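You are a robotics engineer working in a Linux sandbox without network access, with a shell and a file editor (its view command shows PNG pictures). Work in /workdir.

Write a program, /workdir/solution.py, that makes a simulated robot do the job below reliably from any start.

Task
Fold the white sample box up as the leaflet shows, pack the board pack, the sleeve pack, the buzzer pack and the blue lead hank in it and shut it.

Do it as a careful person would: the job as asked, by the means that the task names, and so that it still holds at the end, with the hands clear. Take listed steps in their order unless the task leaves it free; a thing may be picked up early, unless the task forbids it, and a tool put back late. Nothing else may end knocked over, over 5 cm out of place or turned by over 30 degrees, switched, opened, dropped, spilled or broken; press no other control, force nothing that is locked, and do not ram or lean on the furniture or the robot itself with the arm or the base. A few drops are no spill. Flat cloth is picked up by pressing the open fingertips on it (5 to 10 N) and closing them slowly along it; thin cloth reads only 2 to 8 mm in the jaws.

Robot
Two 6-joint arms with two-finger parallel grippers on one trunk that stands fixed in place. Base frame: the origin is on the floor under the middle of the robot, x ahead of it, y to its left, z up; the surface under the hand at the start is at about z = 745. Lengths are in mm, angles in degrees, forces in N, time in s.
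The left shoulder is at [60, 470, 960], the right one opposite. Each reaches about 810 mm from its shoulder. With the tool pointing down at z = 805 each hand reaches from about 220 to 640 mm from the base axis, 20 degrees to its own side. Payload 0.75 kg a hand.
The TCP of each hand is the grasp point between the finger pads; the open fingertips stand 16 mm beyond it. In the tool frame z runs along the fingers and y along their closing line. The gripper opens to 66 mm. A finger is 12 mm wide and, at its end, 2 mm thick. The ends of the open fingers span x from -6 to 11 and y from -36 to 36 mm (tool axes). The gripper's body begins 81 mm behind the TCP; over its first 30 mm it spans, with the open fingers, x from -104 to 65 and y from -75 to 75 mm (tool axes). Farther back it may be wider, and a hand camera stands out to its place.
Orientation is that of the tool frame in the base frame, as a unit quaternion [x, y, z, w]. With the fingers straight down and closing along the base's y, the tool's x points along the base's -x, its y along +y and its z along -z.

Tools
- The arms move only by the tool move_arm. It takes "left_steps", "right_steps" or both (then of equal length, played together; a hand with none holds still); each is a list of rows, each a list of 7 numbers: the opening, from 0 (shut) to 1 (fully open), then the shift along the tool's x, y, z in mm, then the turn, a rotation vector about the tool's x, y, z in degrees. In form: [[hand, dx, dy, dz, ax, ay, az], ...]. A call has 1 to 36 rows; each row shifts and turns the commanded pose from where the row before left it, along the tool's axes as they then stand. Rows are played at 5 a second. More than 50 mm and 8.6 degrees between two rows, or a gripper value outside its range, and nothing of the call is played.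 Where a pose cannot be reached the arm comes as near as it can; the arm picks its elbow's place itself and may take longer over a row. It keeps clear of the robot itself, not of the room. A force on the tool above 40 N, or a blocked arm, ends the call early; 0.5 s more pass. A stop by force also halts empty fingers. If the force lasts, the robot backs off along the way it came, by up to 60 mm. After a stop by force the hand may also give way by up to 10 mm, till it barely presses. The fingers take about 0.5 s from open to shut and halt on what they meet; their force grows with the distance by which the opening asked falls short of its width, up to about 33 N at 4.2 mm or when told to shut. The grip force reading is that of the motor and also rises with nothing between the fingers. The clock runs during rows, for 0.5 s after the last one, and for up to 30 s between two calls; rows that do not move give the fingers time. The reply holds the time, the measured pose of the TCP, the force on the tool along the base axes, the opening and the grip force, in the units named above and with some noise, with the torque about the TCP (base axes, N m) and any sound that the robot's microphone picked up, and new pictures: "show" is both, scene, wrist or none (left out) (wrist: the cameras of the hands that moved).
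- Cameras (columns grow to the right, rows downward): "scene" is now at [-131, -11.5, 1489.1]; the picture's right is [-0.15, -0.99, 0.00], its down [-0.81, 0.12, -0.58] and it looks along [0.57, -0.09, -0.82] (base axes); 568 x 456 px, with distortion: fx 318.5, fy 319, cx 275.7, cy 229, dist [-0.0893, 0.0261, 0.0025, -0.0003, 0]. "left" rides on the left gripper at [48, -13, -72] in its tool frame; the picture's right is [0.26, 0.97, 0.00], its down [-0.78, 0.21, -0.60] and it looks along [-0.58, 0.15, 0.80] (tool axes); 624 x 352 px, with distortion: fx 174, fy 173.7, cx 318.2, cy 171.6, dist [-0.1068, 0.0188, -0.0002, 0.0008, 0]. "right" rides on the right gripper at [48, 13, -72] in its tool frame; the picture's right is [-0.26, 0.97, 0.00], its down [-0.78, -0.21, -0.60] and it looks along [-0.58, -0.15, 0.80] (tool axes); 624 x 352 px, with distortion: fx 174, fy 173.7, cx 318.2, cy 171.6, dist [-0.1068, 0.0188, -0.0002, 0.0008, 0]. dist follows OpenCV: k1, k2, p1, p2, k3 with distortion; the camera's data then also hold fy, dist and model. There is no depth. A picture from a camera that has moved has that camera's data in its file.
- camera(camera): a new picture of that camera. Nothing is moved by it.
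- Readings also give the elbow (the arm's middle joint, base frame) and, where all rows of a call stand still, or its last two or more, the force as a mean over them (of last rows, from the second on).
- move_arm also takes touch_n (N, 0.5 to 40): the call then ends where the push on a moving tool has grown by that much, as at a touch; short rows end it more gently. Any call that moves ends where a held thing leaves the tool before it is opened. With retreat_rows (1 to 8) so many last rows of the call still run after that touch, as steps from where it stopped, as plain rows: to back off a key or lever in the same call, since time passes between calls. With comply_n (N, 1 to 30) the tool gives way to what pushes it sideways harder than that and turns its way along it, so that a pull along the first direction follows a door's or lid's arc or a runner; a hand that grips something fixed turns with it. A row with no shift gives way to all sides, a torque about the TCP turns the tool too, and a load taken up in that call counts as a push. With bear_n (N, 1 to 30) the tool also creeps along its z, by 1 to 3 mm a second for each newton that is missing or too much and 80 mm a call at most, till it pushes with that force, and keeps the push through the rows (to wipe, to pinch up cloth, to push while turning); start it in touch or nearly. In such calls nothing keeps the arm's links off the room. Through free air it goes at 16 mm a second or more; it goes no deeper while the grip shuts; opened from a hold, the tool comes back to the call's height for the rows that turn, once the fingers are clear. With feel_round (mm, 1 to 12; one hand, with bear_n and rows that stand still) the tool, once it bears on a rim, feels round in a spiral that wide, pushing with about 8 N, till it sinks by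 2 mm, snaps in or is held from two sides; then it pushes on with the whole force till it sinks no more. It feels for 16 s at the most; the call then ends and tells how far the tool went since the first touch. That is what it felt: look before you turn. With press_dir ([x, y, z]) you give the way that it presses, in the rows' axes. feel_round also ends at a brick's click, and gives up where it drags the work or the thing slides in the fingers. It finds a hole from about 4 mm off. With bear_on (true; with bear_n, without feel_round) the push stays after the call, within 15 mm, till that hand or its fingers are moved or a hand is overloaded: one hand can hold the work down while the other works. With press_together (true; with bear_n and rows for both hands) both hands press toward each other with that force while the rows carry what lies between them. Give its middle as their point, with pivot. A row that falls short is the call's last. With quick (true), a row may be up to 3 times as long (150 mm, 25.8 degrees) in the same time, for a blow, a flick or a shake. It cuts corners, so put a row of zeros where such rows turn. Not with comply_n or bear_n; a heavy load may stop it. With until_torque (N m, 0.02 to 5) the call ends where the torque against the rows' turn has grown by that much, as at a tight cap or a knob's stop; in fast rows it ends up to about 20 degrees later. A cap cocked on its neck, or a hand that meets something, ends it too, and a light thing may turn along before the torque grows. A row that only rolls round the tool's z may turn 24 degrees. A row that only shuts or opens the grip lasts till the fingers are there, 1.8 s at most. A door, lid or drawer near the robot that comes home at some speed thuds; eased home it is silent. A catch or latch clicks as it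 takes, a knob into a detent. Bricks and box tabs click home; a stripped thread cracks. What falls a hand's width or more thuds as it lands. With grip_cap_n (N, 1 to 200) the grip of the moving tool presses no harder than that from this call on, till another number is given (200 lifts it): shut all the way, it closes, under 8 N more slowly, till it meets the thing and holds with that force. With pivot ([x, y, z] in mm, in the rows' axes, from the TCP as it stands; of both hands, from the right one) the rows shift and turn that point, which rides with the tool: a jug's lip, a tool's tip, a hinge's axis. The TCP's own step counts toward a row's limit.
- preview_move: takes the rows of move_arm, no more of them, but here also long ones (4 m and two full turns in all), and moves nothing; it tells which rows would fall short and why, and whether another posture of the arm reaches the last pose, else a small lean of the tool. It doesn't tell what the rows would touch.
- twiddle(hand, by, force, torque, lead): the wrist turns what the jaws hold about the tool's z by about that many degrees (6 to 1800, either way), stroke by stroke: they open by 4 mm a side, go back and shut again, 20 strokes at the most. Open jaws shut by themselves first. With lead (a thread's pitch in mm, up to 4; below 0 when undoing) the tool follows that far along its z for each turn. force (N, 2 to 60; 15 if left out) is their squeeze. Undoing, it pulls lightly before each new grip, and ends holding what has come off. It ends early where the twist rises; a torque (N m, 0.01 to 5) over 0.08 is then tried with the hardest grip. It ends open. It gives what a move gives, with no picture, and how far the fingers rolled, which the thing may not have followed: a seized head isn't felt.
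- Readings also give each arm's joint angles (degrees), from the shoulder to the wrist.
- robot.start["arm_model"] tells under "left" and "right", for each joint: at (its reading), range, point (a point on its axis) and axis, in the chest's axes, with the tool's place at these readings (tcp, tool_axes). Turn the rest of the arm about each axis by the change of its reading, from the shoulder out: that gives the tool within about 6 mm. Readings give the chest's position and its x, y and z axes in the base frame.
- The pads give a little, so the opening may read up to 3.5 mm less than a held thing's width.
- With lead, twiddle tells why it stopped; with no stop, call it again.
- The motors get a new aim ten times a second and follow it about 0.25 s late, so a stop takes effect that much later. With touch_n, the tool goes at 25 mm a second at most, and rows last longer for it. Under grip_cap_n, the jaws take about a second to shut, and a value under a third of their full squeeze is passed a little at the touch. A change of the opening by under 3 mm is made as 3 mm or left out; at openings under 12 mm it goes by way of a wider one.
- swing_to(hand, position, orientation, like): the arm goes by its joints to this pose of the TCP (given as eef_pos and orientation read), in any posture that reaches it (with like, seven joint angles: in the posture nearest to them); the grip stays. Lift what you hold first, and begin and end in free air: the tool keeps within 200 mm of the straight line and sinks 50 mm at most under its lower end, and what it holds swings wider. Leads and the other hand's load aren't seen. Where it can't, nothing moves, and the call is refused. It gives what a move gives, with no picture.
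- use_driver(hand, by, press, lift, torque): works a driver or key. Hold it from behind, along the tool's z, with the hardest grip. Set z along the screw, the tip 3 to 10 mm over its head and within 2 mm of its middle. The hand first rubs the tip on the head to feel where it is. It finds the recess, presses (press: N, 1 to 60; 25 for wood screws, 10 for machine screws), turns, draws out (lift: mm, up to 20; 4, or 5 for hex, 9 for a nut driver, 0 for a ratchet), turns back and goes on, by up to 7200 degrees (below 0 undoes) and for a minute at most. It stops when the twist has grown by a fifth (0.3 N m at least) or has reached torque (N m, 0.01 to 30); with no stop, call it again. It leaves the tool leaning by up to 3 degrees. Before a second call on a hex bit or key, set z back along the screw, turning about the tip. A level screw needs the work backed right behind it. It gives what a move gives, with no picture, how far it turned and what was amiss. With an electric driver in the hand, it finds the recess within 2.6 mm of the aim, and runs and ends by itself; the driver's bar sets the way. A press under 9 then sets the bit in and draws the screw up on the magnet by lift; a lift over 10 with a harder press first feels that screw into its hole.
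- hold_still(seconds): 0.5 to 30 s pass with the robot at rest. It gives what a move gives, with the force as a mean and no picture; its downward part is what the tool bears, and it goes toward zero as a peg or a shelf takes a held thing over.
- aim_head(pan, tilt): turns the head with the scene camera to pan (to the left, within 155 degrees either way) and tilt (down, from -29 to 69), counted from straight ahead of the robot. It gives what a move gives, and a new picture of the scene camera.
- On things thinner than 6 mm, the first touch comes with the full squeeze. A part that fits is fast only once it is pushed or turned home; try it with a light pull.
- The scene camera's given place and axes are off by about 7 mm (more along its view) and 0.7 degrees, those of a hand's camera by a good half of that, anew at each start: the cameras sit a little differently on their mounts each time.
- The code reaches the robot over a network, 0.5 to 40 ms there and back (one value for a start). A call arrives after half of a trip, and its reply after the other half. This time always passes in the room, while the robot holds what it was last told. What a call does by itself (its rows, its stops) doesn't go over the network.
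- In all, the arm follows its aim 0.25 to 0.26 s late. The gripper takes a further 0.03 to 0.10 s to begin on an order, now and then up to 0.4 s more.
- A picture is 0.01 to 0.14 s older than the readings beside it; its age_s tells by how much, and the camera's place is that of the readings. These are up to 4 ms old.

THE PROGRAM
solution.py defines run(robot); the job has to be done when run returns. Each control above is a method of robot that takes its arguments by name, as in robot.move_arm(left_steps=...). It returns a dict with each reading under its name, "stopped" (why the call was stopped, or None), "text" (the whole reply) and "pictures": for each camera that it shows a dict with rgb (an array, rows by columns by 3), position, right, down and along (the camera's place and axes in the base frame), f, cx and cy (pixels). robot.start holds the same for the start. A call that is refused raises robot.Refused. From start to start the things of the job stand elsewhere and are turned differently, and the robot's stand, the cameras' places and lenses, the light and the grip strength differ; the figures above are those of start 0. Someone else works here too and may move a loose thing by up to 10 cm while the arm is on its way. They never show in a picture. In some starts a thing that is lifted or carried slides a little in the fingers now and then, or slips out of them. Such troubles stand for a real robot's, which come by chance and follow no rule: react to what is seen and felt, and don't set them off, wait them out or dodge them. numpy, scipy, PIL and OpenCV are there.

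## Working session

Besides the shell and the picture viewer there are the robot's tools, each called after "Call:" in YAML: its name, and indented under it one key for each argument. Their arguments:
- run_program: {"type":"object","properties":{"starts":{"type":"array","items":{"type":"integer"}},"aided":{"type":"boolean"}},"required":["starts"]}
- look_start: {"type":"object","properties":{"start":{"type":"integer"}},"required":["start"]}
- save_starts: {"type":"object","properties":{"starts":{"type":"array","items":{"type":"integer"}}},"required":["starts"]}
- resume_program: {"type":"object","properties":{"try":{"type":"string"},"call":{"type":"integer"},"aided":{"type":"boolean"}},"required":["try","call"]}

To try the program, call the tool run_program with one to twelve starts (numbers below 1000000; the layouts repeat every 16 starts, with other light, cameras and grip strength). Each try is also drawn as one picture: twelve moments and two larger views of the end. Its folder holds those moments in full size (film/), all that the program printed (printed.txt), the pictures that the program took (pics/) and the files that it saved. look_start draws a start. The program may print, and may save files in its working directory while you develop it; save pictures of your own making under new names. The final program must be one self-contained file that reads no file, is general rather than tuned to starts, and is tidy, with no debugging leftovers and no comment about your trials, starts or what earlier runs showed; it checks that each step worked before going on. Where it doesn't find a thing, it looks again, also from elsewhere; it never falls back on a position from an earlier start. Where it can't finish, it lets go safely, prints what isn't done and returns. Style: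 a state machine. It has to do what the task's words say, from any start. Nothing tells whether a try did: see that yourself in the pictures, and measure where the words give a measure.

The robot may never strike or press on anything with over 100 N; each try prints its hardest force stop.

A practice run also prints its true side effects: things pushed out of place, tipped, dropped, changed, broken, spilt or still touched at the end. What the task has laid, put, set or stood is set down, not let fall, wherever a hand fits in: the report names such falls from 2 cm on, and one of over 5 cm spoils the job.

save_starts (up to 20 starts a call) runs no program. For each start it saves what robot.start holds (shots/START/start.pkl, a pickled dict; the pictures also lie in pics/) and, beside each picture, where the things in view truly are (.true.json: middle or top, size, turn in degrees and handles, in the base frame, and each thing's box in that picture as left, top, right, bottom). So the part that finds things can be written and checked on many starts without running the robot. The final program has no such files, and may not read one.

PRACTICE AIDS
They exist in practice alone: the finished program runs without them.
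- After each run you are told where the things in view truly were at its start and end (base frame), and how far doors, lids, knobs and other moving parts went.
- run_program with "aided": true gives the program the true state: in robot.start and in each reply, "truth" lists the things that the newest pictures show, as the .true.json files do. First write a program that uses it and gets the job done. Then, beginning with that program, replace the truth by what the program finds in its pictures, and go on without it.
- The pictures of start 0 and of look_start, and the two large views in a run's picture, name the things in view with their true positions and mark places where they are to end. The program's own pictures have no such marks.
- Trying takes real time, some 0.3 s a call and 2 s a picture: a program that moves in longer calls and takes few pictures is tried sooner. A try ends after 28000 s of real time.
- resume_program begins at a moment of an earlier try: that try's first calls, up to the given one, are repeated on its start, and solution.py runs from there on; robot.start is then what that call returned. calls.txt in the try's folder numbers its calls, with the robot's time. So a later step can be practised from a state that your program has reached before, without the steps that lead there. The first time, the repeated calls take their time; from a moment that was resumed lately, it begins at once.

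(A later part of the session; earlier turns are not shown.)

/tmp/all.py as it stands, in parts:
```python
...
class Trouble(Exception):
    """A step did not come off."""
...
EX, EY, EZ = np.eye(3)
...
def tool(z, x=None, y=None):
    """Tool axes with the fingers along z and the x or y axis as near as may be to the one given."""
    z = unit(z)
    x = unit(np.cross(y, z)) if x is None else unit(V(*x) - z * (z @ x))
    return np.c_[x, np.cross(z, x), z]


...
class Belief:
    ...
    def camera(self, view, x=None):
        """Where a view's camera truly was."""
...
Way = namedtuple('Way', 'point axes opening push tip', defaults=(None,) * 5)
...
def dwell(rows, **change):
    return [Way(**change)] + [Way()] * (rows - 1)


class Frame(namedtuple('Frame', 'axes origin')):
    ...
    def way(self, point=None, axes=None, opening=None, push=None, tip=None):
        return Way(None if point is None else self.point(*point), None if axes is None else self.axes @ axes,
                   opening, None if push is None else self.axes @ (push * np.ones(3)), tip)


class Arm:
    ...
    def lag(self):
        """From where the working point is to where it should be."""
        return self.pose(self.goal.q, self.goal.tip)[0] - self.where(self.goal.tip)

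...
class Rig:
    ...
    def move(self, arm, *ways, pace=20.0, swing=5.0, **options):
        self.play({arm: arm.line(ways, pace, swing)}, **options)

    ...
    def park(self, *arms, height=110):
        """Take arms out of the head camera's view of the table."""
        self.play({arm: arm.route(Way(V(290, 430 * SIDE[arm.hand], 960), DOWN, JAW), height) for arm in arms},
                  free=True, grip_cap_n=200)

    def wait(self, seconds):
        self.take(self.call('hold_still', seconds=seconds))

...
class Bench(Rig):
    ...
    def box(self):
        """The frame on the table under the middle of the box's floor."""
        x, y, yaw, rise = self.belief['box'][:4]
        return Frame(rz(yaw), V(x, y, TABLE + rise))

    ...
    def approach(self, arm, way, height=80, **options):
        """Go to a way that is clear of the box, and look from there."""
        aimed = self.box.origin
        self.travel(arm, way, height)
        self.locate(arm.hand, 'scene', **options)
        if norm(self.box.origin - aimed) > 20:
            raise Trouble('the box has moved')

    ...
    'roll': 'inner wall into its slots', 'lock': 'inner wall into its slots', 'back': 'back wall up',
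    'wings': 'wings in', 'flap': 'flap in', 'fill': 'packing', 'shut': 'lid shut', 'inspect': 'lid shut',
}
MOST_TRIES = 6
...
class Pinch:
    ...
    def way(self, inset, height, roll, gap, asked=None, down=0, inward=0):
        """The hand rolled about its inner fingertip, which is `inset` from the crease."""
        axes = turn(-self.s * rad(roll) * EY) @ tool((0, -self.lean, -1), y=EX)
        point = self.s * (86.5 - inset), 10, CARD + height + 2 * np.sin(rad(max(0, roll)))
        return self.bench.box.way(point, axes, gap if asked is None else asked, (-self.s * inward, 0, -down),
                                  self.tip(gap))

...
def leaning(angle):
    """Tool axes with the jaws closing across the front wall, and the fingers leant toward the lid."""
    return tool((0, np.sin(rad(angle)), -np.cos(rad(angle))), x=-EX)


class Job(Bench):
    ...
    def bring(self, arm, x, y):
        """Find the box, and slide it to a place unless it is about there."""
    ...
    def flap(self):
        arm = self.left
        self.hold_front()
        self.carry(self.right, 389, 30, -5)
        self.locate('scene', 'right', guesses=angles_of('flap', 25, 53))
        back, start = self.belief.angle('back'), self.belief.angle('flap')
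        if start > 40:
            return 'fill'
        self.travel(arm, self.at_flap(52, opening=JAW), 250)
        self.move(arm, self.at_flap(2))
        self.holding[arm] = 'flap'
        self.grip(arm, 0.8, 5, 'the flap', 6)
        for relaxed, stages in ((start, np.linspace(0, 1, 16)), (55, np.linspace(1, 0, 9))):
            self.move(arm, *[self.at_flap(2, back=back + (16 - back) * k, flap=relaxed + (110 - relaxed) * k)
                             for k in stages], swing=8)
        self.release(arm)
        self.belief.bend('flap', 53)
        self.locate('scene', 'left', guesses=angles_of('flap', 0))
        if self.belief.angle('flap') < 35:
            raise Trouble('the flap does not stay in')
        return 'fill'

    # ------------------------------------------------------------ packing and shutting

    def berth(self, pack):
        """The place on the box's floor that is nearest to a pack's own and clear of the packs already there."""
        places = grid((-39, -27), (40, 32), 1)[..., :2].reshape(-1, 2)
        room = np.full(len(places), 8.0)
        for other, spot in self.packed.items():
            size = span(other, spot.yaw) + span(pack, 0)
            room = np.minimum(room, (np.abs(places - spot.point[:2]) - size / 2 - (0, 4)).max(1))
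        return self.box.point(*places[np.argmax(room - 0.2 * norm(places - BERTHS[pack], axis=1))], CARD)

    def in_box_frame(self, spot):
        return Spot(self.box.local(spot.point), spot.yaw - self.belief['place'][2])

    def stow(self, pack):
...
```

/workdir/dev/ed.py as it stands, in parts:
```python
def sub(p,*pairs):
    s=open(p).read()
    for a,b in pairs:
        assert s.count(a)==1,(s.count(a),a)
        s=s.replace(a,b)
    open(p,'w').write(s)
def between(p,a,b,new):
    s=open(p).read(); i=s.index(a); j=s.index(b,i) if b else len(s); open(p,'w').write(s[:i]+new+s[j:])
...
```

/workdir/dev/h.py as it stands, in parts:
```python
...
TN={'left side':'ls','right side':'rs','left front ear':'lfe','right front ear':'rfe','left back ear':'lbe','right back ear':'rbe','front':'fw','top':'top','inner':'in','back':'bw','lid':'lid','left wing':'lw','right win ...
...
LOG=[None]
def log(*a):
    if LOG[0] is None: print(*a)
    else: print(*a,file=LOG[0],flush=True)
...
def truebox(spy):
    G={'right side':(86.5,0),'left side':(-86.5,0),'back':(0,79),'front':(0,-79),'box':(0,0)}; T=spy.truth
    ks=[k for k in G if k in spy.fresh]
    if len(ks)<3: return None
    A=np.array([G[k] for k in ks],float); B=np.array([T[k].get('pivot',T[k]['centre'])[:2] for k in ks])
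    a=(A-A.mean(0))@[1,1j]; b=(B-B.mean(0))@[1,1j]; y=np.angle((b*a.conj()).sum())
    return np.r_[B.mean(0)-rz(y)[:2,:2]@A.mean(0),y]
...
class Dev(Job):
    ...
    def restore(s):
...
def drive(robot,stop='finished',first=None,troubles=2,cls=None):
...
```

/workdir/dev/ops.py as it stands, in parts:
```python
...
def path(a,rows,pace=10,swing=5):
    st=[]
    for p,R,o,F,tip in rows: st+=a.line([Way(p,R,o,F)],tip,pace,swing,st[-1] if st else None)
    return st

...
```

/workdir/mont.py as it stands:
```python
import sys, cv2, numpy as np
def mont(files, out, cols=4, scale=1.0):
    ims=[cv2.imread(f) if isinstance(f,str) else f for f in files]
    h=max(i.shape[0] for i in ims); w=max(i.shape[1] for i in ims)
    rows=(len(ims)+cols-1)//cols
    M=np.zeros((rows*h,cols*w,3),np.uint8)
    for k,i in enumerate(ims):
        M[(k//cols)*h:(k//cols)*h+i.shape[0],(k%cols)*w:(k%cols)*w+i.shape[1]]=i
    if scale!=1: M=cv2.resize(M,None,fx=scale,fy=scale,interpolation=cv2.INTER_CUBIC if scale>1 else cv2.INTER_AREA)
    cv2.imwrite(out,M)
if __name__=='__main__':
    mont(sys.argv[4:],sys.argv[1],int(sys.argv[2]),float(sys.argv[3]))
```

```bash
cd /workdir && cut -c1-150 runs/068_start124/log.txt
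```

```text
[276] bring:1332 SEE scene (172, 2) [387.8  33.1  -4.2] err [0.1 1.1 0.5] fw=90/90 top=79/76 in=101/104 bw=33/-0 lid=25/29 flap=55/52 rbe=87/88 rfe=87
[277] carry:945 r [  -4.8 -122.7   21.1] lag [-1.1 -0.6  0.4] o 8.4 F 20 fw=90 top=76 in=104
[278] bring:1336 SEE scene (210, 2) [379.7 -10.3  -0.6] err [-1.4  1.5  0.4] fw=90/90 top=79/76 in=101/104 bw=30/-0 lid=28/29 flap=55/52 rbe=87/88 rfe
[279] release:1328 r [-15.6 -79.1  72.2] lag [-1.2 -0.1  3.2] o 30.2 F 10 fw=90 top=75 in=104
[280] park:831 l [-92.7 437.7 213.9] lag [-1.3  1.6  0.9] o 65.7 F 8 fw=90 top=75 in=104
[281] exp peek [379.7 -10.3  -0.6] err [-1.1  1.7  0.1] fw=90/90 top=79/75 in=101/104 bw=30/27 lid=28/29 flap=55/52 rbe=87/88 rfe=87/90 rw=87/87 lbe=8
[282] exp r [  0.4 -76.8  80.5] lag [-0.4  1.  -0.5] o 36.3 F 20 fw=90 top=75 in=104
[283] exp SEE right ('FAIL', [(172, 2), (210, 2), (37, 16), (35, 16)]) [379.7 -10.3  -0.6] err [-1.1  1.7  0.1] fw=90/90 top=79/75 in=101/104 bw=30/27
[284] exp SEE scene (216, 0) [378.6 -15.1  -0.8] err [-2.2 -3.1 -0.1] fw=90/90 top=79/75 in=101/104 bw=27/27 lid=29/29 flap=55/52 rbe=87/88 rfe=87/90 
[285] exp r [ -0.  -76.5  27.8] lag [ 0.   0.7 -1.8] o 36.3 F 7 fw=90 top=75 in=104
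[286] slide_home:1507 r [ -0.1 -76.5  26.6] lag [ 0.1  0.7 -0.6] o 8.4 F 15 fw=90 top=76 in=104
[287] slide_home:1510 r [ -0.  -76.6  26.6] lag [ 0.   0.8 -0.6] o 8.8 F 9 fw=90 top=76 in=104
[288] slide_home:1511 r [  0.2 -76.7  24.9] lag [-0.2  0.9 -4.9] o 8.8 F 16 fw=90 top=76 in=104
[289] slide_home:1510 r [  0.2 -76.7  24.8] lag [-0.2  0.9 -4.8] o 8.6 F 16 fw=90 top=76 in=104
[290] slide_home:1511 r [  0.3 -76.7  22.4] lag [-0.3  0.9 -8.4] o 8.8 F 23 fw=90 top=76 in=104
[291] slide_home:1510 r [  0.3 -76.7  22.3] lag [-0.3  0.9 -8.3] o 8.6 F 23 fw=90 top=76 in=104
[292] slide_home:1511 r [  0.6 -76.5  20. ] lag [ -0.6   0.7 -12. ] o 8.6 F 29 fw=90 top=76 in=104
[293] slide_home:1512 r [  1.4 -76.1  96.3] lag [-1.4  0.3 -1.3] o 24.6 F 9 fw=90 top=75 in=104
[294] slide_home:1513 SEE right (65, 1) [375.8 -14.2  -0.6] err [-5.4  0.   0.3] fw=87/90 top=79/75 in=101/104 bw=28/26 lid=28/29 flap=55/52 rbe=88/88
[295] exp peek [375.8 -14.2  -0.6] err [-5.4  0.   0.3] fw=87/90 top=79/75 in=101/104 bw=28/26 lid=28/29 flap=55/52 rbe=88/88 lbe=87/85
```

```bash
cd /workdir && cat > solution.py <<'EOF'
import sys; sys.path.insert(0,'/workdir/dev')
from h import *
WATCH[:]=['front','top','inner']
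def run(robot):
    LOG[0]=open('log.txt','w'); j=Dev(robot); print(j.restore())
    def ang(tag):
        j.robot.camera(camera='scene'); T=j.robot.truth
        log(tag,{TN[k]:T[k]['now'] for k in ('front','top','inner','left side','right side','left front ear','right front ear')},j.heard)
    j.bring(j.right, j.work_x, -10)
    j.park(j.left, height=j.headroom)
    j.heard=''
    ang('before')
    arm=j.right
    j.approach(arm, j.box.way((0, -75.8, 80), leaning(0), 36))
    for x,f in ((0,6),(0,12),(0,20),(45,15),(-45,15)):
        j.move(arm, j.box.way((x, -73.5, 66), tool(-EZ,x=EY), 20),Way())
        j.move(arm, j.box.way((x, -73.5, 55)),Way(push=-f*EZ),*dwell(5),pace=4)
        ang(f'press {x} {f}')
        j.move(arm, Way(push=0),j.box.way((x, -73.5, 66)))
        ang('off')
    j.wait(20)
    ang('later')
EOF
```

```text
(no output)
```

Call:
resume_program:
  try: "067_start124"
  call: 275
  aided: true

```text
start 124: the program ran to its end; ended at 753 s after 35 calls; force stops 0; side effects: none; picture: runs/069_start124/film.png
truly, at the start (base frame, mm): white sample box middle [400.0, 238.0, 746.0], turned -30.0 degrees; board pack middle [374.0, -273.0, 755.0], turned -55.0 degrees; white sample box inside top [401.0, 239.0, 748.0], turned -30.0 degrees; sleeve pack middle [303.0, -136.0, 754.0], turned 107.0 degrees; buzzer pack middle [630.0, -167.0, 754.0], turned 74.0 degrees; blue lead hank middle [383.0, -21.0, 755.0], turned 103.0 degrees; white sample box wall top middle [332.0, 122.0, 746.0], turned to -0.0 degrees (shut 90.0, open 0.0); white sample box front wall middle [347.0, 147.0, 746.0], turned to -0.0 degrees (shut 90.0, open 0.0); white sample box inner wall middle [318.0, 98.0, 746.0], turned to -0.0 degrees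 (shut 90.0, open 0.0); white sample box left front ear middle [250.0, 204.0, 746.0], turned to -0.0 degrees (shut 90.0, open 0.0); white sample box right front ear middle [444.0, 90.0, 746.0], turned to -0.0 degrees (shut 90.0, open 0.0); white sample box left side middle [303.0, 294.0, 746.0], turned to -0.0 degrees (shut 90.0, open 0.0); white sample box right side middle [497.0, 181.0, 746.0], turned to 0.0 degrees (shut 90.0, open 0.0); white sample box back wall middle [453.0, 328.0, 746.0], turned to -0.0 degrees (shut 90.0, open 0.0); white sample box left back ear middle [356.0, 384.0, 746.0], turned to 0.0 degrees (shut 90.0, open 0.0); white sample box right back ear middle [550.0, 271.0, 746.0], turned to 0.0 degrees (shut 90.0, open 0.0)
truly, at the end (base frame, mm): white sample box middle [377.0, -23.0, 746.0], turned -1.0 degrees; board pack middle [374.0, -273.0, 755.0], turned -55.0 degrees; white sample box inside top [377.0, -21.0, 748.0], turned -1.0 degrees; sleeve pack middle [307.0, -337.0, 754.0], turned 179.0 degrees; buzzer pack middle [630.0, -167.0, 754.0], turned 74.0 degrees; blue lead hank middle [303.0, -211.0, 755.0], turned 180.0 degrees; white sample box wall top middle [376.0, -99.0, 798.0], turned to 80.8 degrees (shut 90.0, open 0.0); white sample box inner wall middle [376.0, -95.0, 773.0], turned to 98.3 degrees (shut 90.0, open 0.0); white sample box front wall middle [376.0, -102.0, 772.0], turned to 89.5 degrees (shut 90.0, open 0.0); white sample box left side middle [291.0, -22.0, 772.0], turned to 89.8 degrees (shut 90.0, open 0.0); white sample box left back ear middle [320.0, 56.0, 772.0], turned to 84.7 degrees (shut 90.0, open 0.0); white sample box right side middle [464.0, -24.0, 772.0], turned to 89.6 degrees (shut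 90.0, open 0.0); white sample box right back ear middle [436.0, 53.0, 772.0], turned to 87.5 degrees (shut 90.0, open 0.0); white sample box back wall middle [378.0, 80.0, 757.0], turned to 23.5 degrees (shut 90.0, open 0.0); white sample box left lid wing middle [297.0, 138.0, 839.0], turned to 88.5 degrees (shut 90.0, open 0.0); white sample box lid middle [379.0, 150.0, 824.0], turned to 27.4 degrees (shut 90.0, open 0.0)
truly, parts that move: white sample box wall top turns from 90 (shut) to 0 (open) degrees: -0 at the start, -0 to 80.8 on the way, 80.8 at the end; white sample box front wall turns from 90 (shut) to 0 (open) degrees: -0 at the start, -0 to 90.3 on the way, 89.5 at the end; white sample box inner wall turns from 90 (shut) to 0 (open) degrees: -0 at the start, -0 to 104.3 on the way, 98.3 at the end; white sample box left front ear turns from 90 (shut) to 0 (open) degrees: -0 at the start, -0 to -0 on the way, -0 at the end; white sample box right front ear turns from 90 (shut) to 0 (open) degrees: -0 at the start, -0 to -0 on the way, -0 at the end; white sample box left side turns from 90 (shut) to 0 (open) degrees: -0 at the start, -0 to 89.8 on the way, 89.8 at the end; white sample box right side turns from 90 (shut) to 0 (open) degrees: 0 at the start, 0 to 89.6 on the way, 89.6 at the end; white sample box back wall turns from 90 (shut) to 0 (open) degrees: -0 at the start, -0 to 27 on the way, 23.5 at the end
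fill
```

```bash
cd /workdir && cut -c1-150 runs/069_start124/log.txt | grep -v SEE
```

```text
[277] carry:945 r [  -4.7 -122.1   21. ] lag [-1.1 -0.9  0.4] o 8.4 F 20 fw=90 top=76 in=104
[279] release:1328 r [-15.  -78.7  72.3] lag [-1.5 -0.2  3.1] o 30.2 F 10 fw=90 top=75 in=104
[280] park:831 l [-92.1 438.2 213.4] lag [-1.9  1.3  1.4] o 65.7 F 8 fw=90 top=75 in=104
before {'fw': 89.6, 'top': 75.4, 'in': 103.5, 'ls': 89.8, 'rs': 89.6, 'lfe': 89.6, 'rfe': 89.6} 
[282] exp r [  0.1 -76.6  80.2] lag [-0.1  0.8 -0.2] o 36.3 F 20 fw=90 top=75 in=104
[284] exp r [ -0.6 -74.1  64.8] lag [0.6 0.6 1.2] o 20.4 F 5 fw=90 top=75 in=104
[285] exp r [ -0.2 -73.1  55.1] lag [ 0.2 -0.4 -0.1] o 20.4 F 10 fw=90 top=76 in=103
press 0 6 {'fw': 90.3, 'top': 75.6, 'in': 103.4, 'ls': 89.8, 'rs': 89.6, 'lfe': 89.6, 'rfe': 89.6} 
[287] exp r [ -0.4 -72.9  64. ] lag [ 0.4 -0.6  2. ] o 20.4 F 9 fw=90 top=76 in=103
off {'fw': 89.6, 'top': 75.6, 'in': 103.3, 'ls': 89.8, 'rs': 89.6, 'lfe': 89.6, 'rfe': 89.6} 
[289] exp r [ -0.3 -72.8  65.3] lag [ 0.3 -0.7  0.7] o 20.4 F 10 fw=90 top=76 in=103
[290] exp r [  0.2 -72.5  54.9] lag [-0.2 -1.   0.1] o 20.4 F 25 fw=90 top=76 in=103
press 0 12 {'fw': 89.6, 'top': 75.6, 'in': 103.3, 'ls': 89.8, 'rs': 89.6, 'lfe': 89.6, 'rfe': 89.6} 
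[292] exp r [ -0.3 -73.4  62.9] lag [ 0.3 -0.1  3.1] o 20.4 F 10 fw=90 top=76 in=103
off {'fw': 89.6, 'top': 75.6, 'in': 103.3, 'ls': 89.8, 'rs': 89.6, 'lfe': 89.6, 'rfe': 89.6} 
[294] exp r [  0.1 -72.7  64.6] lag [-0.1 -0.8  1.4] o 20.4 F 9 fw=90 top=76 in=103
[295] exp r [ -1.3 -73.6  52.6] lag [1.3 0.1 2.4] o 20.4 F 23 fw=90 top=80 in=99
press 0 20 {'fw': 89.6, 'top': 80.2, 'in': 98.9, 'ls': 89.8, 'rs': 89.6, 'lfe': 89.6, 'rfe': 89.6} 
[297] exp r [ -0.2 -72.1  62.9] lag [ 0.2 -1.4  3.1] o 20.4 F 8 fw=90 top=81 in=98
off {'fw': 89.5, 'top': 80.6, 'in': 98.5, 'ls': 89.8, 'rs': 89.6, 'lfe': 89.6, 'rfe': 89.6} 
[299] exp r [ 45.7 -74.6  64.5] lag [-0.7  1.1  1.5] o 20.4 F 23 fw=90 top=81 in=98
[300] exp r [ 45.2 -75.4  52.7] lag [-0.2  1.9  2.3] o 20.4 F 13 fw=90 top=81 in=98
press 45 15 {'fw': 89.5, 'top': 80.8, 'in': 98.3, 'ls': 89.8, 'rs': 89.6, 'lfe': 89.6, 'rfe': 89.6} 
[302] exp r [ 45.4 -75.3  63.4] lag [-0.4  1.8  2.6] o 20.4 F 9 fw=90 top=81 in=98
off {'fw': 89.5, 'top': 80.8, 'in': 98.3, 'ls': 89.8, 'rs': 89.6, 'lfe': 89.6, 'rfe': 89.6} 
[304] exp r [-45.4 -73.5  63.3] lag [ 0.4 -0.   2.7] o 20.4 F 21 fw=90 top=81 in=98
[305] exp r [-49.5 -77.2  45.4] lag [4.5 3.7 9.6] o 20.4 F 7 fw=90 top=81 in=98
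press -45 15 {'fw': 89.5, 'top': 80.8, 'in': 98.3, 'ls': 89.8, 'rs': 89.6, 'lfe': 89.6, 'rfe': 89.6} 
[307] exp r [-46.  -73.2  65.4] lag [ 1.  -0.3  0.6] o 20.4 F 9 fw=90 top=81 in=98
off {'fw': 89.5, 'top': 80.8, 'in': 98.3, 'ls': 89.8, 'rs': 89.6, 'lfe': 89.6, 'rfe': 89.6} 
later {'fw': 89.5, 'top': 80.8, 'in': 98.3, 'ls': 89.8, 'rs': 89.6, 'lfe': 89.6, 'rfe': 89.6} 
```

```bash
cd /workdir && cat dev/ed.py && python3 - <<'EOF'
import sys; sys.path.insert(0,'dev')
from ed import *
sub(E,"""    'wings': 'wings in', 'flap': 'flap in', 'fill': 'packing', 'shut': 'lid shut', 'inspect': 'lid shut',
""","""    'wings': 'wings in', 'flap': 'flap in', 'seat': 'packing', 'fill': 'packing', 'shut': 'lid shut',
    'inspect': 'lid shut',
""")
sub(E,"""        if start > 40:
            return 'fill'
""","""        if start > 40:
            return 'seat'
""")
sub(E,"""            raise Trouble('the flap does not stay in')
        return 'fill'
""","""            raise Trouble('the flap does not stay in')
        return 'seat'

    def seat(self):
        \"\"\"Press the inner wall fully home from above, since the grip on the front wall draws it up a little.\"\"\"
        arm, force = self.right, 23 - 2 * self.tries['seat']
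        self.bring(arm, self.work_x, -10)
        self.park(self.left, height=self.headroom)
        self.approach(arm, self.box.way((0, -75, 85), tool(-EZ, x=-EY), 50), 85)
        self.move(arm, self.box.way((0, -75, 64)), Way(), free=True)
        self.move(arm, self.box.way((0, -75, 55)), *[Way(push=-k * force * EZ) for k in (0.4, 0.7, 1, 1, 1, 1)], pace=4)
        sunk = arm.lag()[2]
        self.move(arm, Way(push=-force / 2 * EZ), Way(push=0), self.box.way((0, -75, 85)))
        if sunk > 6:
            raise Trouble('the fingertips slid off the front wall')
        return 'fill'
""")
EOF
cat > solution.py <<'EOF'
import sys; sys.path.insert(0,'/workdir/dev')
from h import *
WATCH[:]=['front','top','inner']
def run(robot):
    j=drive(robot,first='seat',stop='fill')
    j.robot.camera(camera='scene'); T=j.robot.truth
    print({TN[k]:T[k]['now'] for k in ('front','top','inner','left side','right side')},j.heard)
EOF
grep -H "== fill" runs/067_start{112,131,126,140}/log.txt
```

```text
def sub(p,*pairs):
    s=open(p).read()
    for a,b in pairs:
        assert s.count(a)==1,(s.count(a),a)
        s=s.replace(a,b)
    open(p,'w').write(s)
def between(p,a,b,new):
    s=open(p).read(); i=s.index(a); j=s.index(b,i) if b else len(s); open(p,'w').write(s[:i]+new+s[j:])
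A,B,C,D,E,Z=('/workdir/src/'+n for n in ('a_base.py','b_model.py','c_motion.py','d_bench.py','e_job.py','z_run.py'))
runs/067_start112/log.txt:== fill: call 262 t=671
runs/067_start131/log.txt:== fill: call 255 t=663
runs/067_start126/log.txt:== fill: call 255 t=666
runs/067_start140/log.txt:== fill: call 249 t=660Traceback (most recent call last):
  File "<stdin>", line 3, in <module>
  File "/workdir/dev/ed.py", line 3, in sub
    for a,b in pairs:
        ^^^
ValueError: too many values to unpack (expected 2)
```

Call:
resume_program:
  try: "067_start124"
  call: 275
  aided: true

```text
start 124: the program ran to its end; ended at 699 s after 1 calls; force stops 0; side effects: kit box front is still touched; kit box inner is still touched; picture: runs/070_start124/film.png
truly, at the start (base frame, mm): white sample box middle [400.0, 238.0, 746.0], turned -30.0 degrees; board pack middle [374.0, -273.0, 755.0], turned -55.0 degrees; white sample box inside top [401.0, 239.0, 748.0], turned -30.0 degrees; sleeve pack middle [303.0, -136.0, 754.0], turned 107.0 degrees; buzzer pack middle [630.0, -167.0, 754.0], turned 74.0 degrees; blue lead hank middle [383.0, -21.0, 755.0], turned 103.0 degrees; white sample box wall top middle [332.0, 122.0, 746.0], turned to -0.0 degrees (shut 90.0, open 0.0); white sample box front wall middle [347.0, 147.0, 746.0], turned to -0.0 degrees (shut 90.0, open 0.0); white sample box inner wall middle [318.0, 98.0, 746.0], turned to -0.0 degrees (shut 90.0, open 0.0); white sample box left front ear middle [250.0, 204.0, 746.0], turned to -0.0 degrees (shut 90.0, open 0.0); white sample box right front ear middle [444.0, 90.0, 746.0], turned to -0.0 degrees (shut 90.0, open 0.0); white sample box left side middle [303.0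, 294.0, 746.0], turned to -0.0 degrees (shut 90.0, open 0.0); white sample box right side middle [497.0, 181.0, 746.0], turned to 0.0 degrees (shut 90.0, open 0.0); white sample box back wall middle [453.0, 328.0, 746.0], turned to -0.0 degrees (shut 90.0, open 0.0); white sample box left back ear middle [356.0, 384.0, 746.0], turned to 0.0 degrees (shut 90.0, open 0.0); white sample box right back ear middle [550.0, 271.0, 746.0], turned to 0.0 degrees (shut 90.0, open 0.0)
truly, at the end (base frame, mm): white sample box middle [388.0, 32.0, 748.0], turned -5.0 degrees; board pack middle [374.0, -273.0, 755.0], turned -55.0 degrees; white sample box inside top [388.0, 34.0, 750.0], turned -5.0 degrees; sleeve pack middle [307.0, -337.0, 754.0], turned 179.0 degrees; buzzer pack middle [630.0, -167.0, 754.0], turned 74.0 degrees; blue lead hank middle [303.0, -211.0, 755.0], turned 180.0 degrees; white sample box inner wall middle [382.0, -41.0, 776.0], turned to 104.3 degrees (shut 90.0, open 0.0); white sample box front wall middle [381.0, -47.0, 774.0], turned to 89.8 degrees (shut 90.0, open 0.0); white sample box wall top middle [381.0, -44.0, 800.0], turned to 76.0 degrees (shut 90.0, open 0.0); white sample box lid flap middle [405.0, 228.0, 916.0], turned to 52.5 degrees (shut 90.0, open 0.0); white sample box left side middle [302.0, 39.0, 774.0], turned to 89.8 degrees (shut 90.0, open 0.0); white sample box right side middle [474.0, 25.0, 773.0], turned to 89.6 degrees (shut 90.0, open 0.0); white sample box lid middle [402.0, 196.0, 834.0], turned to 29.4 degrees (shut 90.0, open 0.0); white sample box right lid wing middle [484.0, 174.0, 847.0], turned to 86.7 degrees (shut 90.0, open 0.0); white sample box left back ear middle [337.0, 115.0, 774.0], turned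 to 84.9 degrees (shut 90.0, open 0.0); white sample box left lid wing middle [319.0, 188.0, 848.0], turned to 88.5 degrees (shut 90.0, open 0.0)
truly, parts that move: white sample box wall top turns from 90 (shut) to 0 (open) degrees: -0 at the start, -0 to 76 on the way, 76 at the end; white sample box front wall turns from 90 (shut) to 0 (open) degrees: -0 at the start, -0 to 89.8 on the way, 89.8 at the end; white sample box inner wall turns from 90 (shut) to 0 (open) degrees: -0 at the start, -0 to 104.3 on the way, 104.3 at the end; white sample box left front ear turns from 90 (shut) to 0 (open) degrees: -0 at the start, -0 to -0 on the way, -0 at the end; white sample box right front ear turns from 90 (shut) to 0 (open) degrees: -0 at the start, -0 to -0 on the way, -0 at the end; white sample box left side turns from 90 (shut) to 0 (open) degrees: -0 at the start, -0 to 89.8 on the way, 89.8 at the end; white sample box right side turns from 90 (shut) to 0 (open) degrees: 0 at the start, 0 to 89.6 on the way, 89.6 at the end; white sample box back wall turns from 90 (shut) to 0 (open) degrees: -0 at the start, -0 to -0 on the way, -0 at the end
Traceback (most recent call last):
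  File "/workdir/dev/h.py", line 154, in drive
    try: state=j.step(state)
               ~~~~~~^^^^^^^
  File "/tmp/all.py", line 1755, in step
    return getattr(self, state)()
           ~~~~~~~^^^^^^^^^^^^^
AttributeError: 'Dev' object has no attribute 'seat'

ended at seat t 699 calls 275 real 0
{'fw': 89.8, 'top': 76.0, 'in': 104.3, 'ls': 89.8, 'rs': 89.6} click, click
```

```bash
cd /workdir && cut -c1-170 runs/070_start124/log.txt
```

```text
Traceback (most recent call last):
  File "/workdir/dev/h.py", line 154, in drive
    try: state=j.step(state)
               ~~~~~~^^^^^^^
  File "/tmp/all.py", line 1755, in step
    return getattr(self, state)()
           ~~~~~~~^^^^^^^^^^^^^
AttributeError: 'Dev' object has no attribute 'seat'
```

```bash
cd /workdir && python3 - <<'EOF'
import sys; sys.path.insert(0,'dev')
from ed import *
sub(E,("""    'wings': 'wings in', 'flap': 'flap in', 'fill': 'packing', 'shut': 'lid shut', 'inspect': 'lid shut',
""","""    'wings': 'wings in', 'flap': 'flap in', 'seat': 'inner wall pressed home', 'fill': 'packing',
    'shut': 'lid shut', 'inspect': 'lid shut',
"""),("""        if start > 40:
            return 'fill'
""","""        if start > 40:
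            return 'seat'
"""),("""            raise Trouble('the flap does not stay in')
        return 'fill'
""","""            raise Trouble('the flap does not stay in')
        return 'seat'

    def seat(self):
        \"\"\"Press the inner wall fully home from above, since the grip on the front wall draws it up a little.\"\"\"
        arm, force = self.right, 23 - 2 * self.tries['seat']
        self.bring(arm, self.work_x, -10)
        self.park(self.left, height=self.headroom)
        self.approach(arm, self.box.way((0, -75, 85), tool(-EZ, x=-EY), 50), 85)
        self.move(arm, self.box.way((0, -75, 64)), Way(), free=True)
        self.move(arm, self.box.way((0, -75, 55)), *[Way(push=-k * force * EZ) for k in (.4, .7, 1, 1, 1, 1)], pace=4)
        sunk = arm.lag()[2]
        self.move(arm, Way(push=-force / 2 * EZ), Way(push=0), self.box.way((0, -75, 85)))
        if sunk > 6:
            raise Trouble('the fingertips slid off the front wall')
        return 'fill'
"""))
EOF
```

```text
(no output)
```

Call:
resume_program:
  try: "067_start124"
  call: 275
  aided: true

```text
start 124: the program ran to its end; ended at 715 s after 12 calls; force stops 0; side effects: none; picture: runs/071_start124/film.png
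truly, at the start (base frame, mm): white sample box middle [400.0, 238.0, 746.0], turned -30.0 degrees; board pack middle [374.0, -273.0, 755.0], turned -55.0 degrees; white sample box inside top [401.0, 239.0, 748.0], turned -30.0 degrees; sleeve pack middle [303.0, -136.0, 754.0], turned 107.0 degrees; buzzer pack middle [630.0, -167.0, 754.0], turned 74.0 degrees; blue lead hank middle [383.0, -21.0, 755.0], turned 103.0 degrees; white sample box wall top middle [332.0, 122.0, 746.0], turned to -0.0 degrees (shut 90.0, open 0.0); white sample box front wall middle [347.0, 147.0, 746.0], turned to -0.0 degrees (shut 90.0, open 0.0); white sample box inner wall middle [318.0, 98.0, 746.0], turned to -0.0 degrees (shut 90.0, open 0.0); white sample box left front ear middle [250.0, 204.0, 746.0], turned to -0.0 degrees (shut 90.0, open 0.0); white sample box right front ear middle [444.0, 90.0, 746.0], turned to -0.0 degrees (shut 90.0, open 0.0); white sample box left side middle [303.0, 294.0, 746.0], turned to -0.0 degrees (shut 90.0, open 0.0); white sample box right side middle [497.0, 181.0, 746.0], turned to 0.0 degrees (shut 90.0, open 0.0); white sample box back wall middle [453.0, 328.0, 746.0], turned to -0.0 degrees (shut 90.0, open 0.0); white sample box left back ear middle [356.0, 384.0, 746.0], turned to 0.0 degrees (shut 90.0, open 0.0); white sample box right back ear middle [550.0, 271.0, 746.0], turned to 0.0 degrees (shut 90.0, open 0.0)
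truly, at the end (base frame, mm): white sample box middle [381.0, -12.0, 746.0], turned -1.0 degrees; board pack middle [374.0, -273.0, 755.0], turned -55.0 degrees; white sample box inside top [381.0, -10.0, 748.0], turned -1.0 degrees; sleeve pack middle [307.0, -337.0, 754.0], turned 179.0 degrees; buzzer pack middle [630.0, -167.0, 754.0], turned 74.0 degrees; blue lead hank middle [303.0, -211.0, 755.0], turned 180.0 degrees; white sample box wall top middle [380.0, -88.0, 798.0], turned to 75.5 degrees (shut 90.0, open 0.0); white sample box inner wall middle [380.0, -84.0, 774.0], turned to 103.4 degrees (shut 90.0, open 0.0); white sample box front wall middle [380.0, -91.0, 772.0], turned to 89.6 degrees (shut 90.0, open 0.0); white sample box right side middle [468.0, -14.0, 772.0], turned to 89.6 degrees (shut 90.0, open 0.0); white sample box left side middle [294.0, -11.0, 772.0], turned to 89.8 degrees (shut 90.0, open 0.0); white sample box right back ear middle [440.0, 64.0, 772.0], turned to 87.6 degrees (shut 90.0, open 0.0); white sample box left back ear middle [324.0, 67.0, 772.0], turned to 84.9 degrees (shut 90.0, open 0.0); white sample box back wall middle [383.0, 90.0, 757.0], turned to 24.6 degrees (shut 90.0, open 0.0); white sample box right lid wing middle [467.0, 143.0, 841.0], turned to 86.7 degrees (shut 90.0, open 0.0); white sample box left lid wing middle [301.0, 146.0, 841.0], turned to 88.5 degrees (shut 90.0, open 0.0)
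truly, parts that move: white sample box wall top turns from 90 (shut) to 0 (open) degrees: -0 at the start, -0 to 76.2 on the way, 75.5 at the end; white sample box front wall turns from 90 (shut) to 0 (open) degrees: -0 at the start, -0 to 89.8 on the way, 89.6 at the end; white sample box inner wall turns from 90 (shut) to 0 (open) degrees: -0 at the start, -0 to 104.3 on the way, 103.4 at the end; white sample box left front ear turns from 90 (shut) to 0 (open) degrees: -0 at the start, -0 to -0 on the way, -0 at the end; white sample box right front ear turns from 90 (shut) to 0 (open) degrees: -0 at the start, -0 to -0 on the way, -0 at the end; white sample box left side turns from 90 (shut) to 0 (open) degrees: -0 at the start, -0 to 89.8 on the way, 89.8 at the end; white sample box right side turns from 90 (shut) to 0 (open) degrees: 0 at the start, 0 to 89.6 on the way, 89.6 at the end; white sample box back wall turns from 90 (shut) to 0 (open) degrees: -0 at the start, -0 to 27 on the way, 24.6 at the end
ended at fill t 715 calls 286 real 9
{'fw': 89.6, 'top': 75.5, 'in': 103.4, 'ls': 89.8, 'rs': 89.6} click, click
```

```bash
cd /workdir && cut -c1-170 runs/071_start124/log.txt
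```

```text
[276] bring:1333 SEE scene (178, 2) [387.7  32.9  -4.2] err [0.1 1.  0.5] fw=90/90 top=79/76 in=101/104 bw=33/-0 lid=25/29 flap=55/52 rbe=87/88 rfe=87/90 rw=87/87 lbe=87/
[277] carry:945 r [  -4.3 -122.5   21. ] lag [-1.5 -0.5  0.4] o 8.4 F 20 fw=90 top=76 in=104
[278] bring:1337 SEE scene (214, 1) [379.9 -10.2  -0.5] err [-1.5  1.1  0.5] fw=90/90 top=79/76 in=101/104 bw=30/-0 lid=28/29 flap=54/52 rbe=87/88 rfe=87/90 rw=87/87 lbe=
[279] release:1329 r [-15.8 -79.2  72. ] lag [-1.2  0.1  3.4] o 30.2 F 10 fw=90 top=75 in=104
[280] park:831 l [-92.4 437.7 213.5] lag [-1.5  1.7  1.3] o 65.7 F 8 fw=90 top=75 in=104
[281] seat:1630 r [  0.6 -75.9  85.2] lag [-0.6  0.9 -0.2] o 50.4 F 20 fw=90 top=75 in=104
[282] seat:1630 SEE right (108, 0) [376.8 -15.6  -0.4] err [-4.4 -3.6  0.3] fw=90/90 top=79/75 in=101/104 bw=29/27 lid=28/29 flap=54/52 rbe=87/88 lbe=87/85 lfe=86/90
[283] seat:1631 r [  0.7 -75.8  63.8] lag [-0.7  0.8  0.2] o 50.4 F 7 fw=90 top=75 in=104
[284] seat:1632 r [  0.8 -77.5  54.4] lag [-0.8  2.5  0.6] o 50.4 F 29 fw=90 top=76 in=104
[285] seat:1634 r [  0.9 -76.6  83. ] lag [-0.9  1.6  2. ] o 50.4 F 9 fw=90 top=76 in=103
== fill: call 286 t=715
```

```bash
cd /workdir && ls runs | tail -3 && grep -n "def seat" -A 14 src/e_job.py && cat solution.py
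```

```text
069_start124
070_start124
071_start124
533:    def seat(self):
534-        """Press the inner wall fully home from above, since the grip on the front wall draws it up a little."""
535-        arm, force = self.right, 23 - 2 * self.tries['seat']
536-        self.bring(arm, self.work_x, -10)
537-        self.park(self.left, height=self.headroom)
538-        self.approach(arm, self.box.way((0, -75, 85), tool(-EZ, x=-EY), 50), 85)
539-        self.move(arm, self.box.way((0, -75, 64)), Way(), free=True)
540-        self.move(arm, self.box.way((0, -75, 55)), *[Way(push=-k * force * EZ) for k in (.4, .7, 1, 1, 1, 1)], pace=4)
541-        sunk = arm.lag()[2]
542-        self.move(arm, Way(push=-force / 2 * EZ), Way(push=0), self.box.way((0, -75, 85)))
543-        if sunk > 6:
544-            raise Trouble('the fingertips slid off the front wall')
545-        return 'fill'
546-
547-    # ------------------------------------------------------------ packing and shutting
import sys; sys.path.insert(0,'/workdir/dev')
from h import *
WATCH[:]=['front','top','inner']
def run(robot):
    j=drive(robot,first='seat',stop='fill')
    j.robot.camera(camera='scene'); T=j.robot.truth
    print({TN[k]:T[k]['now'] for k in ('front','top','inner','left side','right side')},j.heard)
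```

```bash
cd /workdir && sed -n 1,110p src/b_model.py
```

```text
# ---------------------------------------------------------------- the box

CARD = 3.0


def both_halves(half):
    half = np.array(half, float)
    return np.r_[half, half[::-1] * [-1, 1]]


def make_panels():
    """name: (parent, point of the crease, its axis, outline), on the flat blank.

    The blank's origin is the middle of its floor, its x points to the right side, its y to the lid.
    """
    panels = {
        'floor': (None, None, None, both_halves([(86.5, -79), (86.5, 79)])),
        'front': ('floor', (0, -79), -EX, both_halves([(86.7, -130.2), (86.7, -79)])),
        'top': ('front', (0, -130.2), -EX, both_halves([(84.2, -136.9), (84.2, -130.2)])),
        'inner': ('top', (0, -136.9), -EX, both_halves(
            [(30, -187.5), (31, -190.5), (64, -190.5), (65, -187.5), (81.5, -187.5), (84.2, -136.9)])),
        'back': ('floor', (0, 79), EX, both_halves([(86.7, 79), (86.7, 130.2)])),
        'lid': ('back', (0, 130.2), EX, both_halves([(82, 130.2), (82, 278.2)])),
        'flap': ('lid', (0, 278.2), EX, both_halves([(77, 278.2), (66, 320.4)])),
    }
    side = np.array([(86.5, -75.8), (138, -75.8), (138, 75.8), (86.5, 75.8)])
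    wing = np.array([(82, 136.3), (91, 138.3), (99, 143.4), (107, 152), (116, 165.5), (125, 183), (125, 254.8),
                     (82, 271.5)])
    for s, name in ((1, 'right'), (-1, 'left')):
        panels[name + ' side'] = ('floor', (86.5 * s, 0), -s * EY, (side * [s, 1])[::s])
        for e, end, far in ((1, 'back', 134.3), (-1, 'front', 136.6)):
            ear = np.array([(90, 75.8), (136, 75.8), (136, far - 20.3), (126, far), (90, far)])
            panels[f'{name} {end} ear'] = (name + ' side', (0, 75.8 * e), e * EX, (ear * [s, e])[::s * e])
        panels[name + ' wing'] = ('lid', (82 * s, 0), -s * EY, (wing * [s, 1])[::s])
    return panels


PANELS = make_panels()
NUMBER = {name: k for k, name in enumerate(PANELS)}
CREASES = list(PANELS)[1:]


def outline_points(step=4.0):
    """Points along all panels' outlines: panel number, place, and the way the outline runs there."""
    rows = []
    for k, panel in enumerate(PANELS.values()):
        for a, b in zip(panel[3], np.roll(panel[3], -1, 0)):
            n = max(1, int(norm(b - a) / step))
            rows += [(k, *(a + (b - a) * (i + 0.5) / n), *unit(b - a), norm(b - a)) for i in range(n)]
    rows = np.array(rows)
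    zero = np.zeros(len(rows))
    return rows[:, 0].astype(int), np.c_[rows[:, 1:3], zero], np.c_[rows[:, 3:5], zero], rows[:, 5] > 6


def blank_map():
    """The flat blank in cells of half a millimetre, each with its panel's number or -1."""
    cells = np.full((1100, 600), -1, np.int16)
    for k, panel in enumerate(PANELS.values()):
        cv2.fillPoly(cells, [np.round(2 * (panel[3] + BLANK_ORIGIN)).astype(np.int32)], k)
    return cells


RIM_PANEL, RIM, RIM_WAY, RIM_LONG = outline_points()
BLANK_ORIGIN = V(150, 200)
BLANK = blank_map()


def panel_frames(place, angles):
    """For each panel the R and t that take its middle plane from the flat blank into the base frame."""
    R, t = [turn(V(place[4], place[5], 0)) @ rz(place[2])], [V(place[0], place[1], TABLE + CARD / 2 + place[3])]
    for name, angle in zip(CREASES, angles):
        parent, point, axis, _ = PANELS[name]
        k, Q, c = NUMBER[parent], turn(axis * angle), V(*point, 0)
        R.append(R[k] @ Q)
        t.append(t[k] + R[k] @ (c - Q @ c))
    return np.array(R), np.array(t)


def first_hit(R, t, eye, rays):
    """The number of the panel that each ray from an eye meets first, or -1."""
    start, way = np.einsum('kj,kji->ki', eye - t, R)[:, None], rays @ R
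    depth = (np.sign(start[..., 2]) * CARD / 2 - start[..., 2]) / (way[..., 2] + 1e-12)
    cell = 2 * (start[..., :2] + depth[..., None] * way[..., :2] + BLANK_ORIGIN)
    u, v = np.moveaxis(np.round(cell.clip(0, (599, 1099))).astype(int), -1, 0)
    hit = (BLANK[v, u] == np.arange(len(R))[:, None]) & (depth > 0)
    return np.where(hit.any(0), np.where(hit, depth, np.inf).argmin(0), -1)


# ---------------------------------------------------------------- pictures

def grid(low, high, cell, height=0.0):
    xs, ys = np.arange(low[0], high[0], cell), np.arange(low[1], high[1], cell)
    return np.stack(np.meshgrid(xs, ys, [TABLE + height], indexing='ij'), -1)[:, :, 0]


def cast(eye, points, height=0.0):
    """Where the lines from an eye through points meet a level plane."""
    d = points - eye
    return (eye + d * (TABLE + height - eye[2]) / np.minimum(d[:, 2:], -10))[:, :2]


class View:
    """A picture, with the camera's pose as the robot reads it. Colours are relative to the table's."""

    def __init__(self, name, picture, q=None):
        self.name, self.q = name, q
        self.rgb = np.asarray(picture['rgb'])
        self.height, self.width = self.rgb.shape[:2]
        self.place = V(*picture['position'])
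```

```bash
cd /workdir && cat > solution.py <<'EOF'
import sys; sys.path.insert(0,'/workdir/dev')
from h import *
WATCH[:]=['front','top','inner']
def run(robot):
    LOG[0]=open('log.txt','w'); j=Dev(robot); j.restore()
    def ang(tag):
        j.robot.camera(camera='scene'); T=j.robot.truth
        log(tag,{TN[k]:T[k]['now'] for k in ('front','top','inner','left side','right side')},truebox(j.robot),j.heard)
    j.bring(j.right, j.work_x, -10)
    j.park(j.left, height=j.headroom)
    j.heard=''
    ang('before')
    arm=j.right
    j.approach(arm, j.box.way((0, -72, 85), tool(-EZ,x=-EY), 50),85)
    for y,f in ((-71,10),(-71,15),(-71,20),(-69,20),(-69,25)):
        j.move(arm, j.box.way((0, y, 64)),Way(),free=True)
        j.move(arm, j.box.way((0, y, 55)),*[Way(push=-k * f * EZ) for k in (.4, .7, 1, 1, 1, 1)],pace=4)
        ang(f'press {y} {f}')
        j.move(arm, Way(push=-f/2*EZ),Way(push=0),j.box.way((0, y, 66)))
    ang('off')
EOF
```

```text
(no output)
```

Call:
resume_program:
  try: "067_start124"
  call: 275
  aided: true

```text
start 124: the program ran to its end; ended at 732 s after 29 calls; force stops 0; side effects: none; picture: runs/072_start124/film.png
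truly, at the start (base frame, mm): white sample box middle [400.0, 238.0, 746.0], turned -30.0 degrees; board pack middle [374.0, -273.0, 755.0], turned -55.0 degrees; white sample box inside top [401.0, 239.0, 748.0], turned -30.0 degrees; sleeve pack middle [303.0, -136.0, 754.0], turned 107.0 degrees; buzzer pack middle [630.0, -167.0, 754.0], turned 74.0 degrees; blue lead hank middle [383.0, -21.0, 755.0], turned 103.0 degrees; white sample box wall top middle [332.0, 122.0, 746.0], turned to -0.0 degrees (shut 90.0, open 0.0); white sample box front wall middle [347.0, 147.0, 746.0], turned to -0.0 degrees (shut 90.0, open 0.0); white sample box inner wall middle [318.0, 98.0, 746.0], turned to -0.0 degrees (shut 90.0, open 0.0); white sample box left front ear middle [250.0, 204.0, 746.0], turned to -0.0 degrees (shut 90.0, open 0.0); white sample box right front ear middle [444.0, 90.0, 746.0], turned to -0.0 degrees (shut 90.0, open 0.0); white sample box left side middle [303.0, 294.0, 746.0], turned to -0.0 degrees (shut 90.0, open 0.0); white sample box right side middle [497.0, 181.0, 746.0], turned to 0.0 degrees (shut 90.0, open 0.0); white sample box back wall middle [453.0, 328.0, 746.0], turned to -0.0 degrees (shut 90.0, open 0.0); white sample box left back ear middle [356.0, 384.0, 746.0], turned to 0.0 degrees (shut 90.0, open 0.0); white sample box right back ear middle [550.0, 271.0, 746.0], turned to 0.0 degrees (shut 90.0, open 0.0)
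truly, at the end (base frame, mm): white sample box middle [379.0, -17.0, 746.0], turned -1.0 degrees; board pack middle [374.0, -273.0, 755.0], turned -55.0 degrees; white sample box inside top [379.0, -15.0, 748.0], turned -1.0 degrees; sleeve pack middle [307.0, -337.0, 754.0], turned 179.0 degrees; buzzer pack middle [630.0, -167.0, 754.0], turned 74.0 degrees; blue lead hank middle [303.0, -211.0, 755.0], turned 180.0 degrees; white sample box wall top middle [377.0, -93.0, 797.0], turned to 92.4 degrees (shut 90.0, open 0.0); white sample box inner wall middle [377.0, -89.0, 772.0], turned to 86.8 degrees (shut 90.0, open 0.0); white sample box front wall middle [377.0, -96.0, 772.0], turned to 89.4 degrees (shut 90.0, open 0.0); white sample box right side middle [465.0, -19.0, 772.0], turned to 89.6 degrees (shut 90.0, open 0.0); white sample box left side middle [292.0, -15.0, 772.0], turned to 89.8 degrees (shut 90.0, open 0.0); white sample box right back ear middle [439.0, 58.0, 772.0], turned to 87.6 degrees (shut 90.0, open 0.0); white sample box left back ear middle [323.0, 63.0, 772.0], turned to 84.8 degrees (shut 90.0, open 0.0); white sample box back wall middle [381.0, 86.0, 756.0], turned to 22.3 degrees (shut 90.0, open 0.0); white sample box lid middle [383.0, 158.0, 822.0], turned to 26.8 degrees (shut 90.0, open 0.0); white sample box right lid wing middle [466.0, 143.0, 837.0], turned to 86.7 degrees (shut 90.0, open 0.0)
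truly, parts that move: white sample box wall top turns from 90 (shut) to 0 (open) degrees: -0 at the start, -0 to 93.3 on the way, 92.4 at the end; white sample box front wall turns from 90 (shut) to 0 (open) degrees: -0 at the start, -0 to 89.8 on the way, 89.4 at the end; white sample box inner wall turns from 90 (shut) to 0 (open) degrees: -0 at the start, -0 to 104.3 on the way, 86.8 at the end; white sample box left front ear turns from 90 (shut) to 0 (open) degrees: -0 at the start, -0 to -0 on the way, -0 at the end; white sample box right front ear turns from 90 (shut) to 0 (open) degrees: -0 at the start, -0 to -0 on the way, -0 at the end; white sample box left side turns from 90 (shut) to 0 (open) degrees: -0 at the start, -0 to 89.8 on the way, 89.8 at the end; white sample box right side turns from 90 (shut) to 0 (open) degrees: 0 at the start, 0 to 89.6 on the way, 89.6 at the end; white sample box back wall turns from 90 (shut) to 0 (open) degrees: -0 at the start, -0 to 27 on the way, 22.3 at the end
```

```bash
cd /workdir && cut -c1-150 runs/072_start124/log.txt | tail -n +6
```

```text
before {'fw': 89.6, 'top': 75.4, 'in': 103.5, 'ls': 89.8, 'rs': 89.6} [380.8 -11.2  -0. ] 
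[282] exp r [ -0.3 -72.5  85.3] lag [ 0.3  0.5 -0.3] o 50.4 F 19 fw=90 top=75 in=104
[283] exp SEE right (98, 0) [376.4 -15.   -0.4] err [-4.4 -3.8  0.4] fw=90/90 top=79/75 in=101/104 bw=29/27 lid=28/29 flap=54/52 rbe=87/88 lbe=87/85 l
[284] exp r [  0.7 -72.   64.1] lag [-0.7  1.  -0.1] o 50.4 F 6 fw=90 top=75 in=104
[285] exp r [  0.8 -72.3  55.1] lag [-0.8  1.3 -0.1] o 50.4 F 12 fw=90 top=76 in=104
press -71 10 {'fw': 89.6, 'top': 75.5, 'in': 103.5, 'ls': 89.8, 'rs': 89.6} [380.8 -11.2  -0. ] 
[287] exp r [  0.9 -72.2  62.9] lag [-0.9  1.2  3.1] o 50.4 F 10 fw=90 top=76 in=104
[288] exp r [  1.4 -72.8  61.1] lag [-1.4  1.8  2.9] o 50.4 F 13 fw=90 top=76 in=104
[289] exp r [  1.5 -73.4  55.2] lag [-1.5  2.4 -0.2] o 50.0 F 13 fw=90 top=76 in=103
press -71 15 {'fw': 89.6, 'top': 75.7, 'in': 103.3, 'ls': 89.8, 'rs': 89.6} [380.4 -12.6  -0. ] 
[291] exp r [  1.8 -72.7  67.7] lag [-1.8  1.7 -1.7] o 50.4 F 10 fw=90 top=76 in=103
[292] exp r [  2.2 -71.7  65.8] lag [-2.2  0.7 -1.8] o 50.4 F 5 fw=90 top=76 in=103
[293] exp r [  0.8 -72.3  54.8] lag [-0.8  1.3  0.2] o 50.4 F 22 fw=90 top=79 in=100
press -71 20 {'fw': 89.6, 'top': 78.6, 'in': 100.4, 'ls': 89.8, 'rs': 89.6} [379.6 -13.8  -0. ] 
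[295] exp r [ -0.1 -73.3  62.9] lag [0.1 2.3 3.1] o 50.4 F 9 fw=90 top=79 in=100
[296] exp r [ -1.5 -66.5  64.2] lag [ 1.5 -2.5 -0.2] o 50.4 F 21 fw=90 top=79 in=100
[297] exp r [ -2.4 -69.2  53.7] lag [2.4 0.2 1.3] o 50.4 F 31 fw=89 top=88 in=92
press -69 20 {'fw': 89.4, 'top': 87.6, 'in': 91.6, 'ls': 89.8, 'rs': 89.6} [379.2 -15.   -0. ] 
[299] exp r [ -1.8 -68.1  62. ] lag [ 1.8 -0.9  4. ] o 50.4 F 9 fw=89 top=88 in=91
[300] exp r [ -1.7 -67.9  61.6] lag [ 1.7 -1.1  2.4] o 50.4 F 10 fw=89 top=88 in=91
[301] exp r [ -2.7 -71.4  53.2] lag [2.7 2.4 1.8] o 50.4 F 34 fw=90 top=93 in=87
press -69 25 {'fw': 89.5, 'top': 93.3, 'in': 87.2, 'ls': 89.8, 'rs': 89.6} [378.8 -17.   -0. ] 
[303] exp r [ -0.6 -68.8  66.6] lag [ 0.6 -0.2 -0.6] o 50.4 F 9 fw=89 top=92 in=87
off {'fw': 89.4, 'top': 92.4, 'in': 86.8, 'ls': 89.8, 'rs': 89.6} [378.8 -17.   -0. ] 
```

```bash
cd /workdir && python3 - <<'EOF'
import sys; sys.path.insert(0,'dev')
from ed import *
between(E,"    def seat(self):","    # ------------------------------------------------------------ packing and shutting",'''    def seat(self):
        """Press the inner wall fully home by its upper edge, which one of two staggered fingertips is sure to meet."""
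        arm, force = self.right, 22 - 2 * self.tries['seat']
        self.bring(arm, self.work_x, -10)
        self.park(self.left, height=self.headroom)
        self.approach(arm, self.box.way((0, -69, 85), tool(-EZ, x=(-.5, -.87, 0)), 14), 85)
        self.move(arm, self.box.way((0, -69, 64)), Way(), free=True)
        self.move(arm, self.box.way((0, -69, 54)), *[Way(push=-k * force * EZ) for k in (.4, .7, 1, 1, 1, 1)], pace=4)
        sunk = arm.lag()[2]
        self.move(arm, Way(push=-force / 2 * EZ), Way(push=0), self.box.way((0, -69, 85)))
        if sunk > 6:
            raise Trouble('the fingertips slid off the front wall')
        return 'fill'

''')
EOF
cat > solution.py <<'EOF'
import sys; sys.path.insert(0,'/workdir/dev')
from h import *
WATCH[:]=['front','top','inner']
def run(robot):
    j=drive(robot,first='seat',stop='fill')
    j.robot.camera(camera='scene'); T=j.robot.truth
    print({TN[k]:T[k]['now'] for k in ('front','top','inner','left side','right side')},j.heard)
EOF
```

```text
(no output)
```

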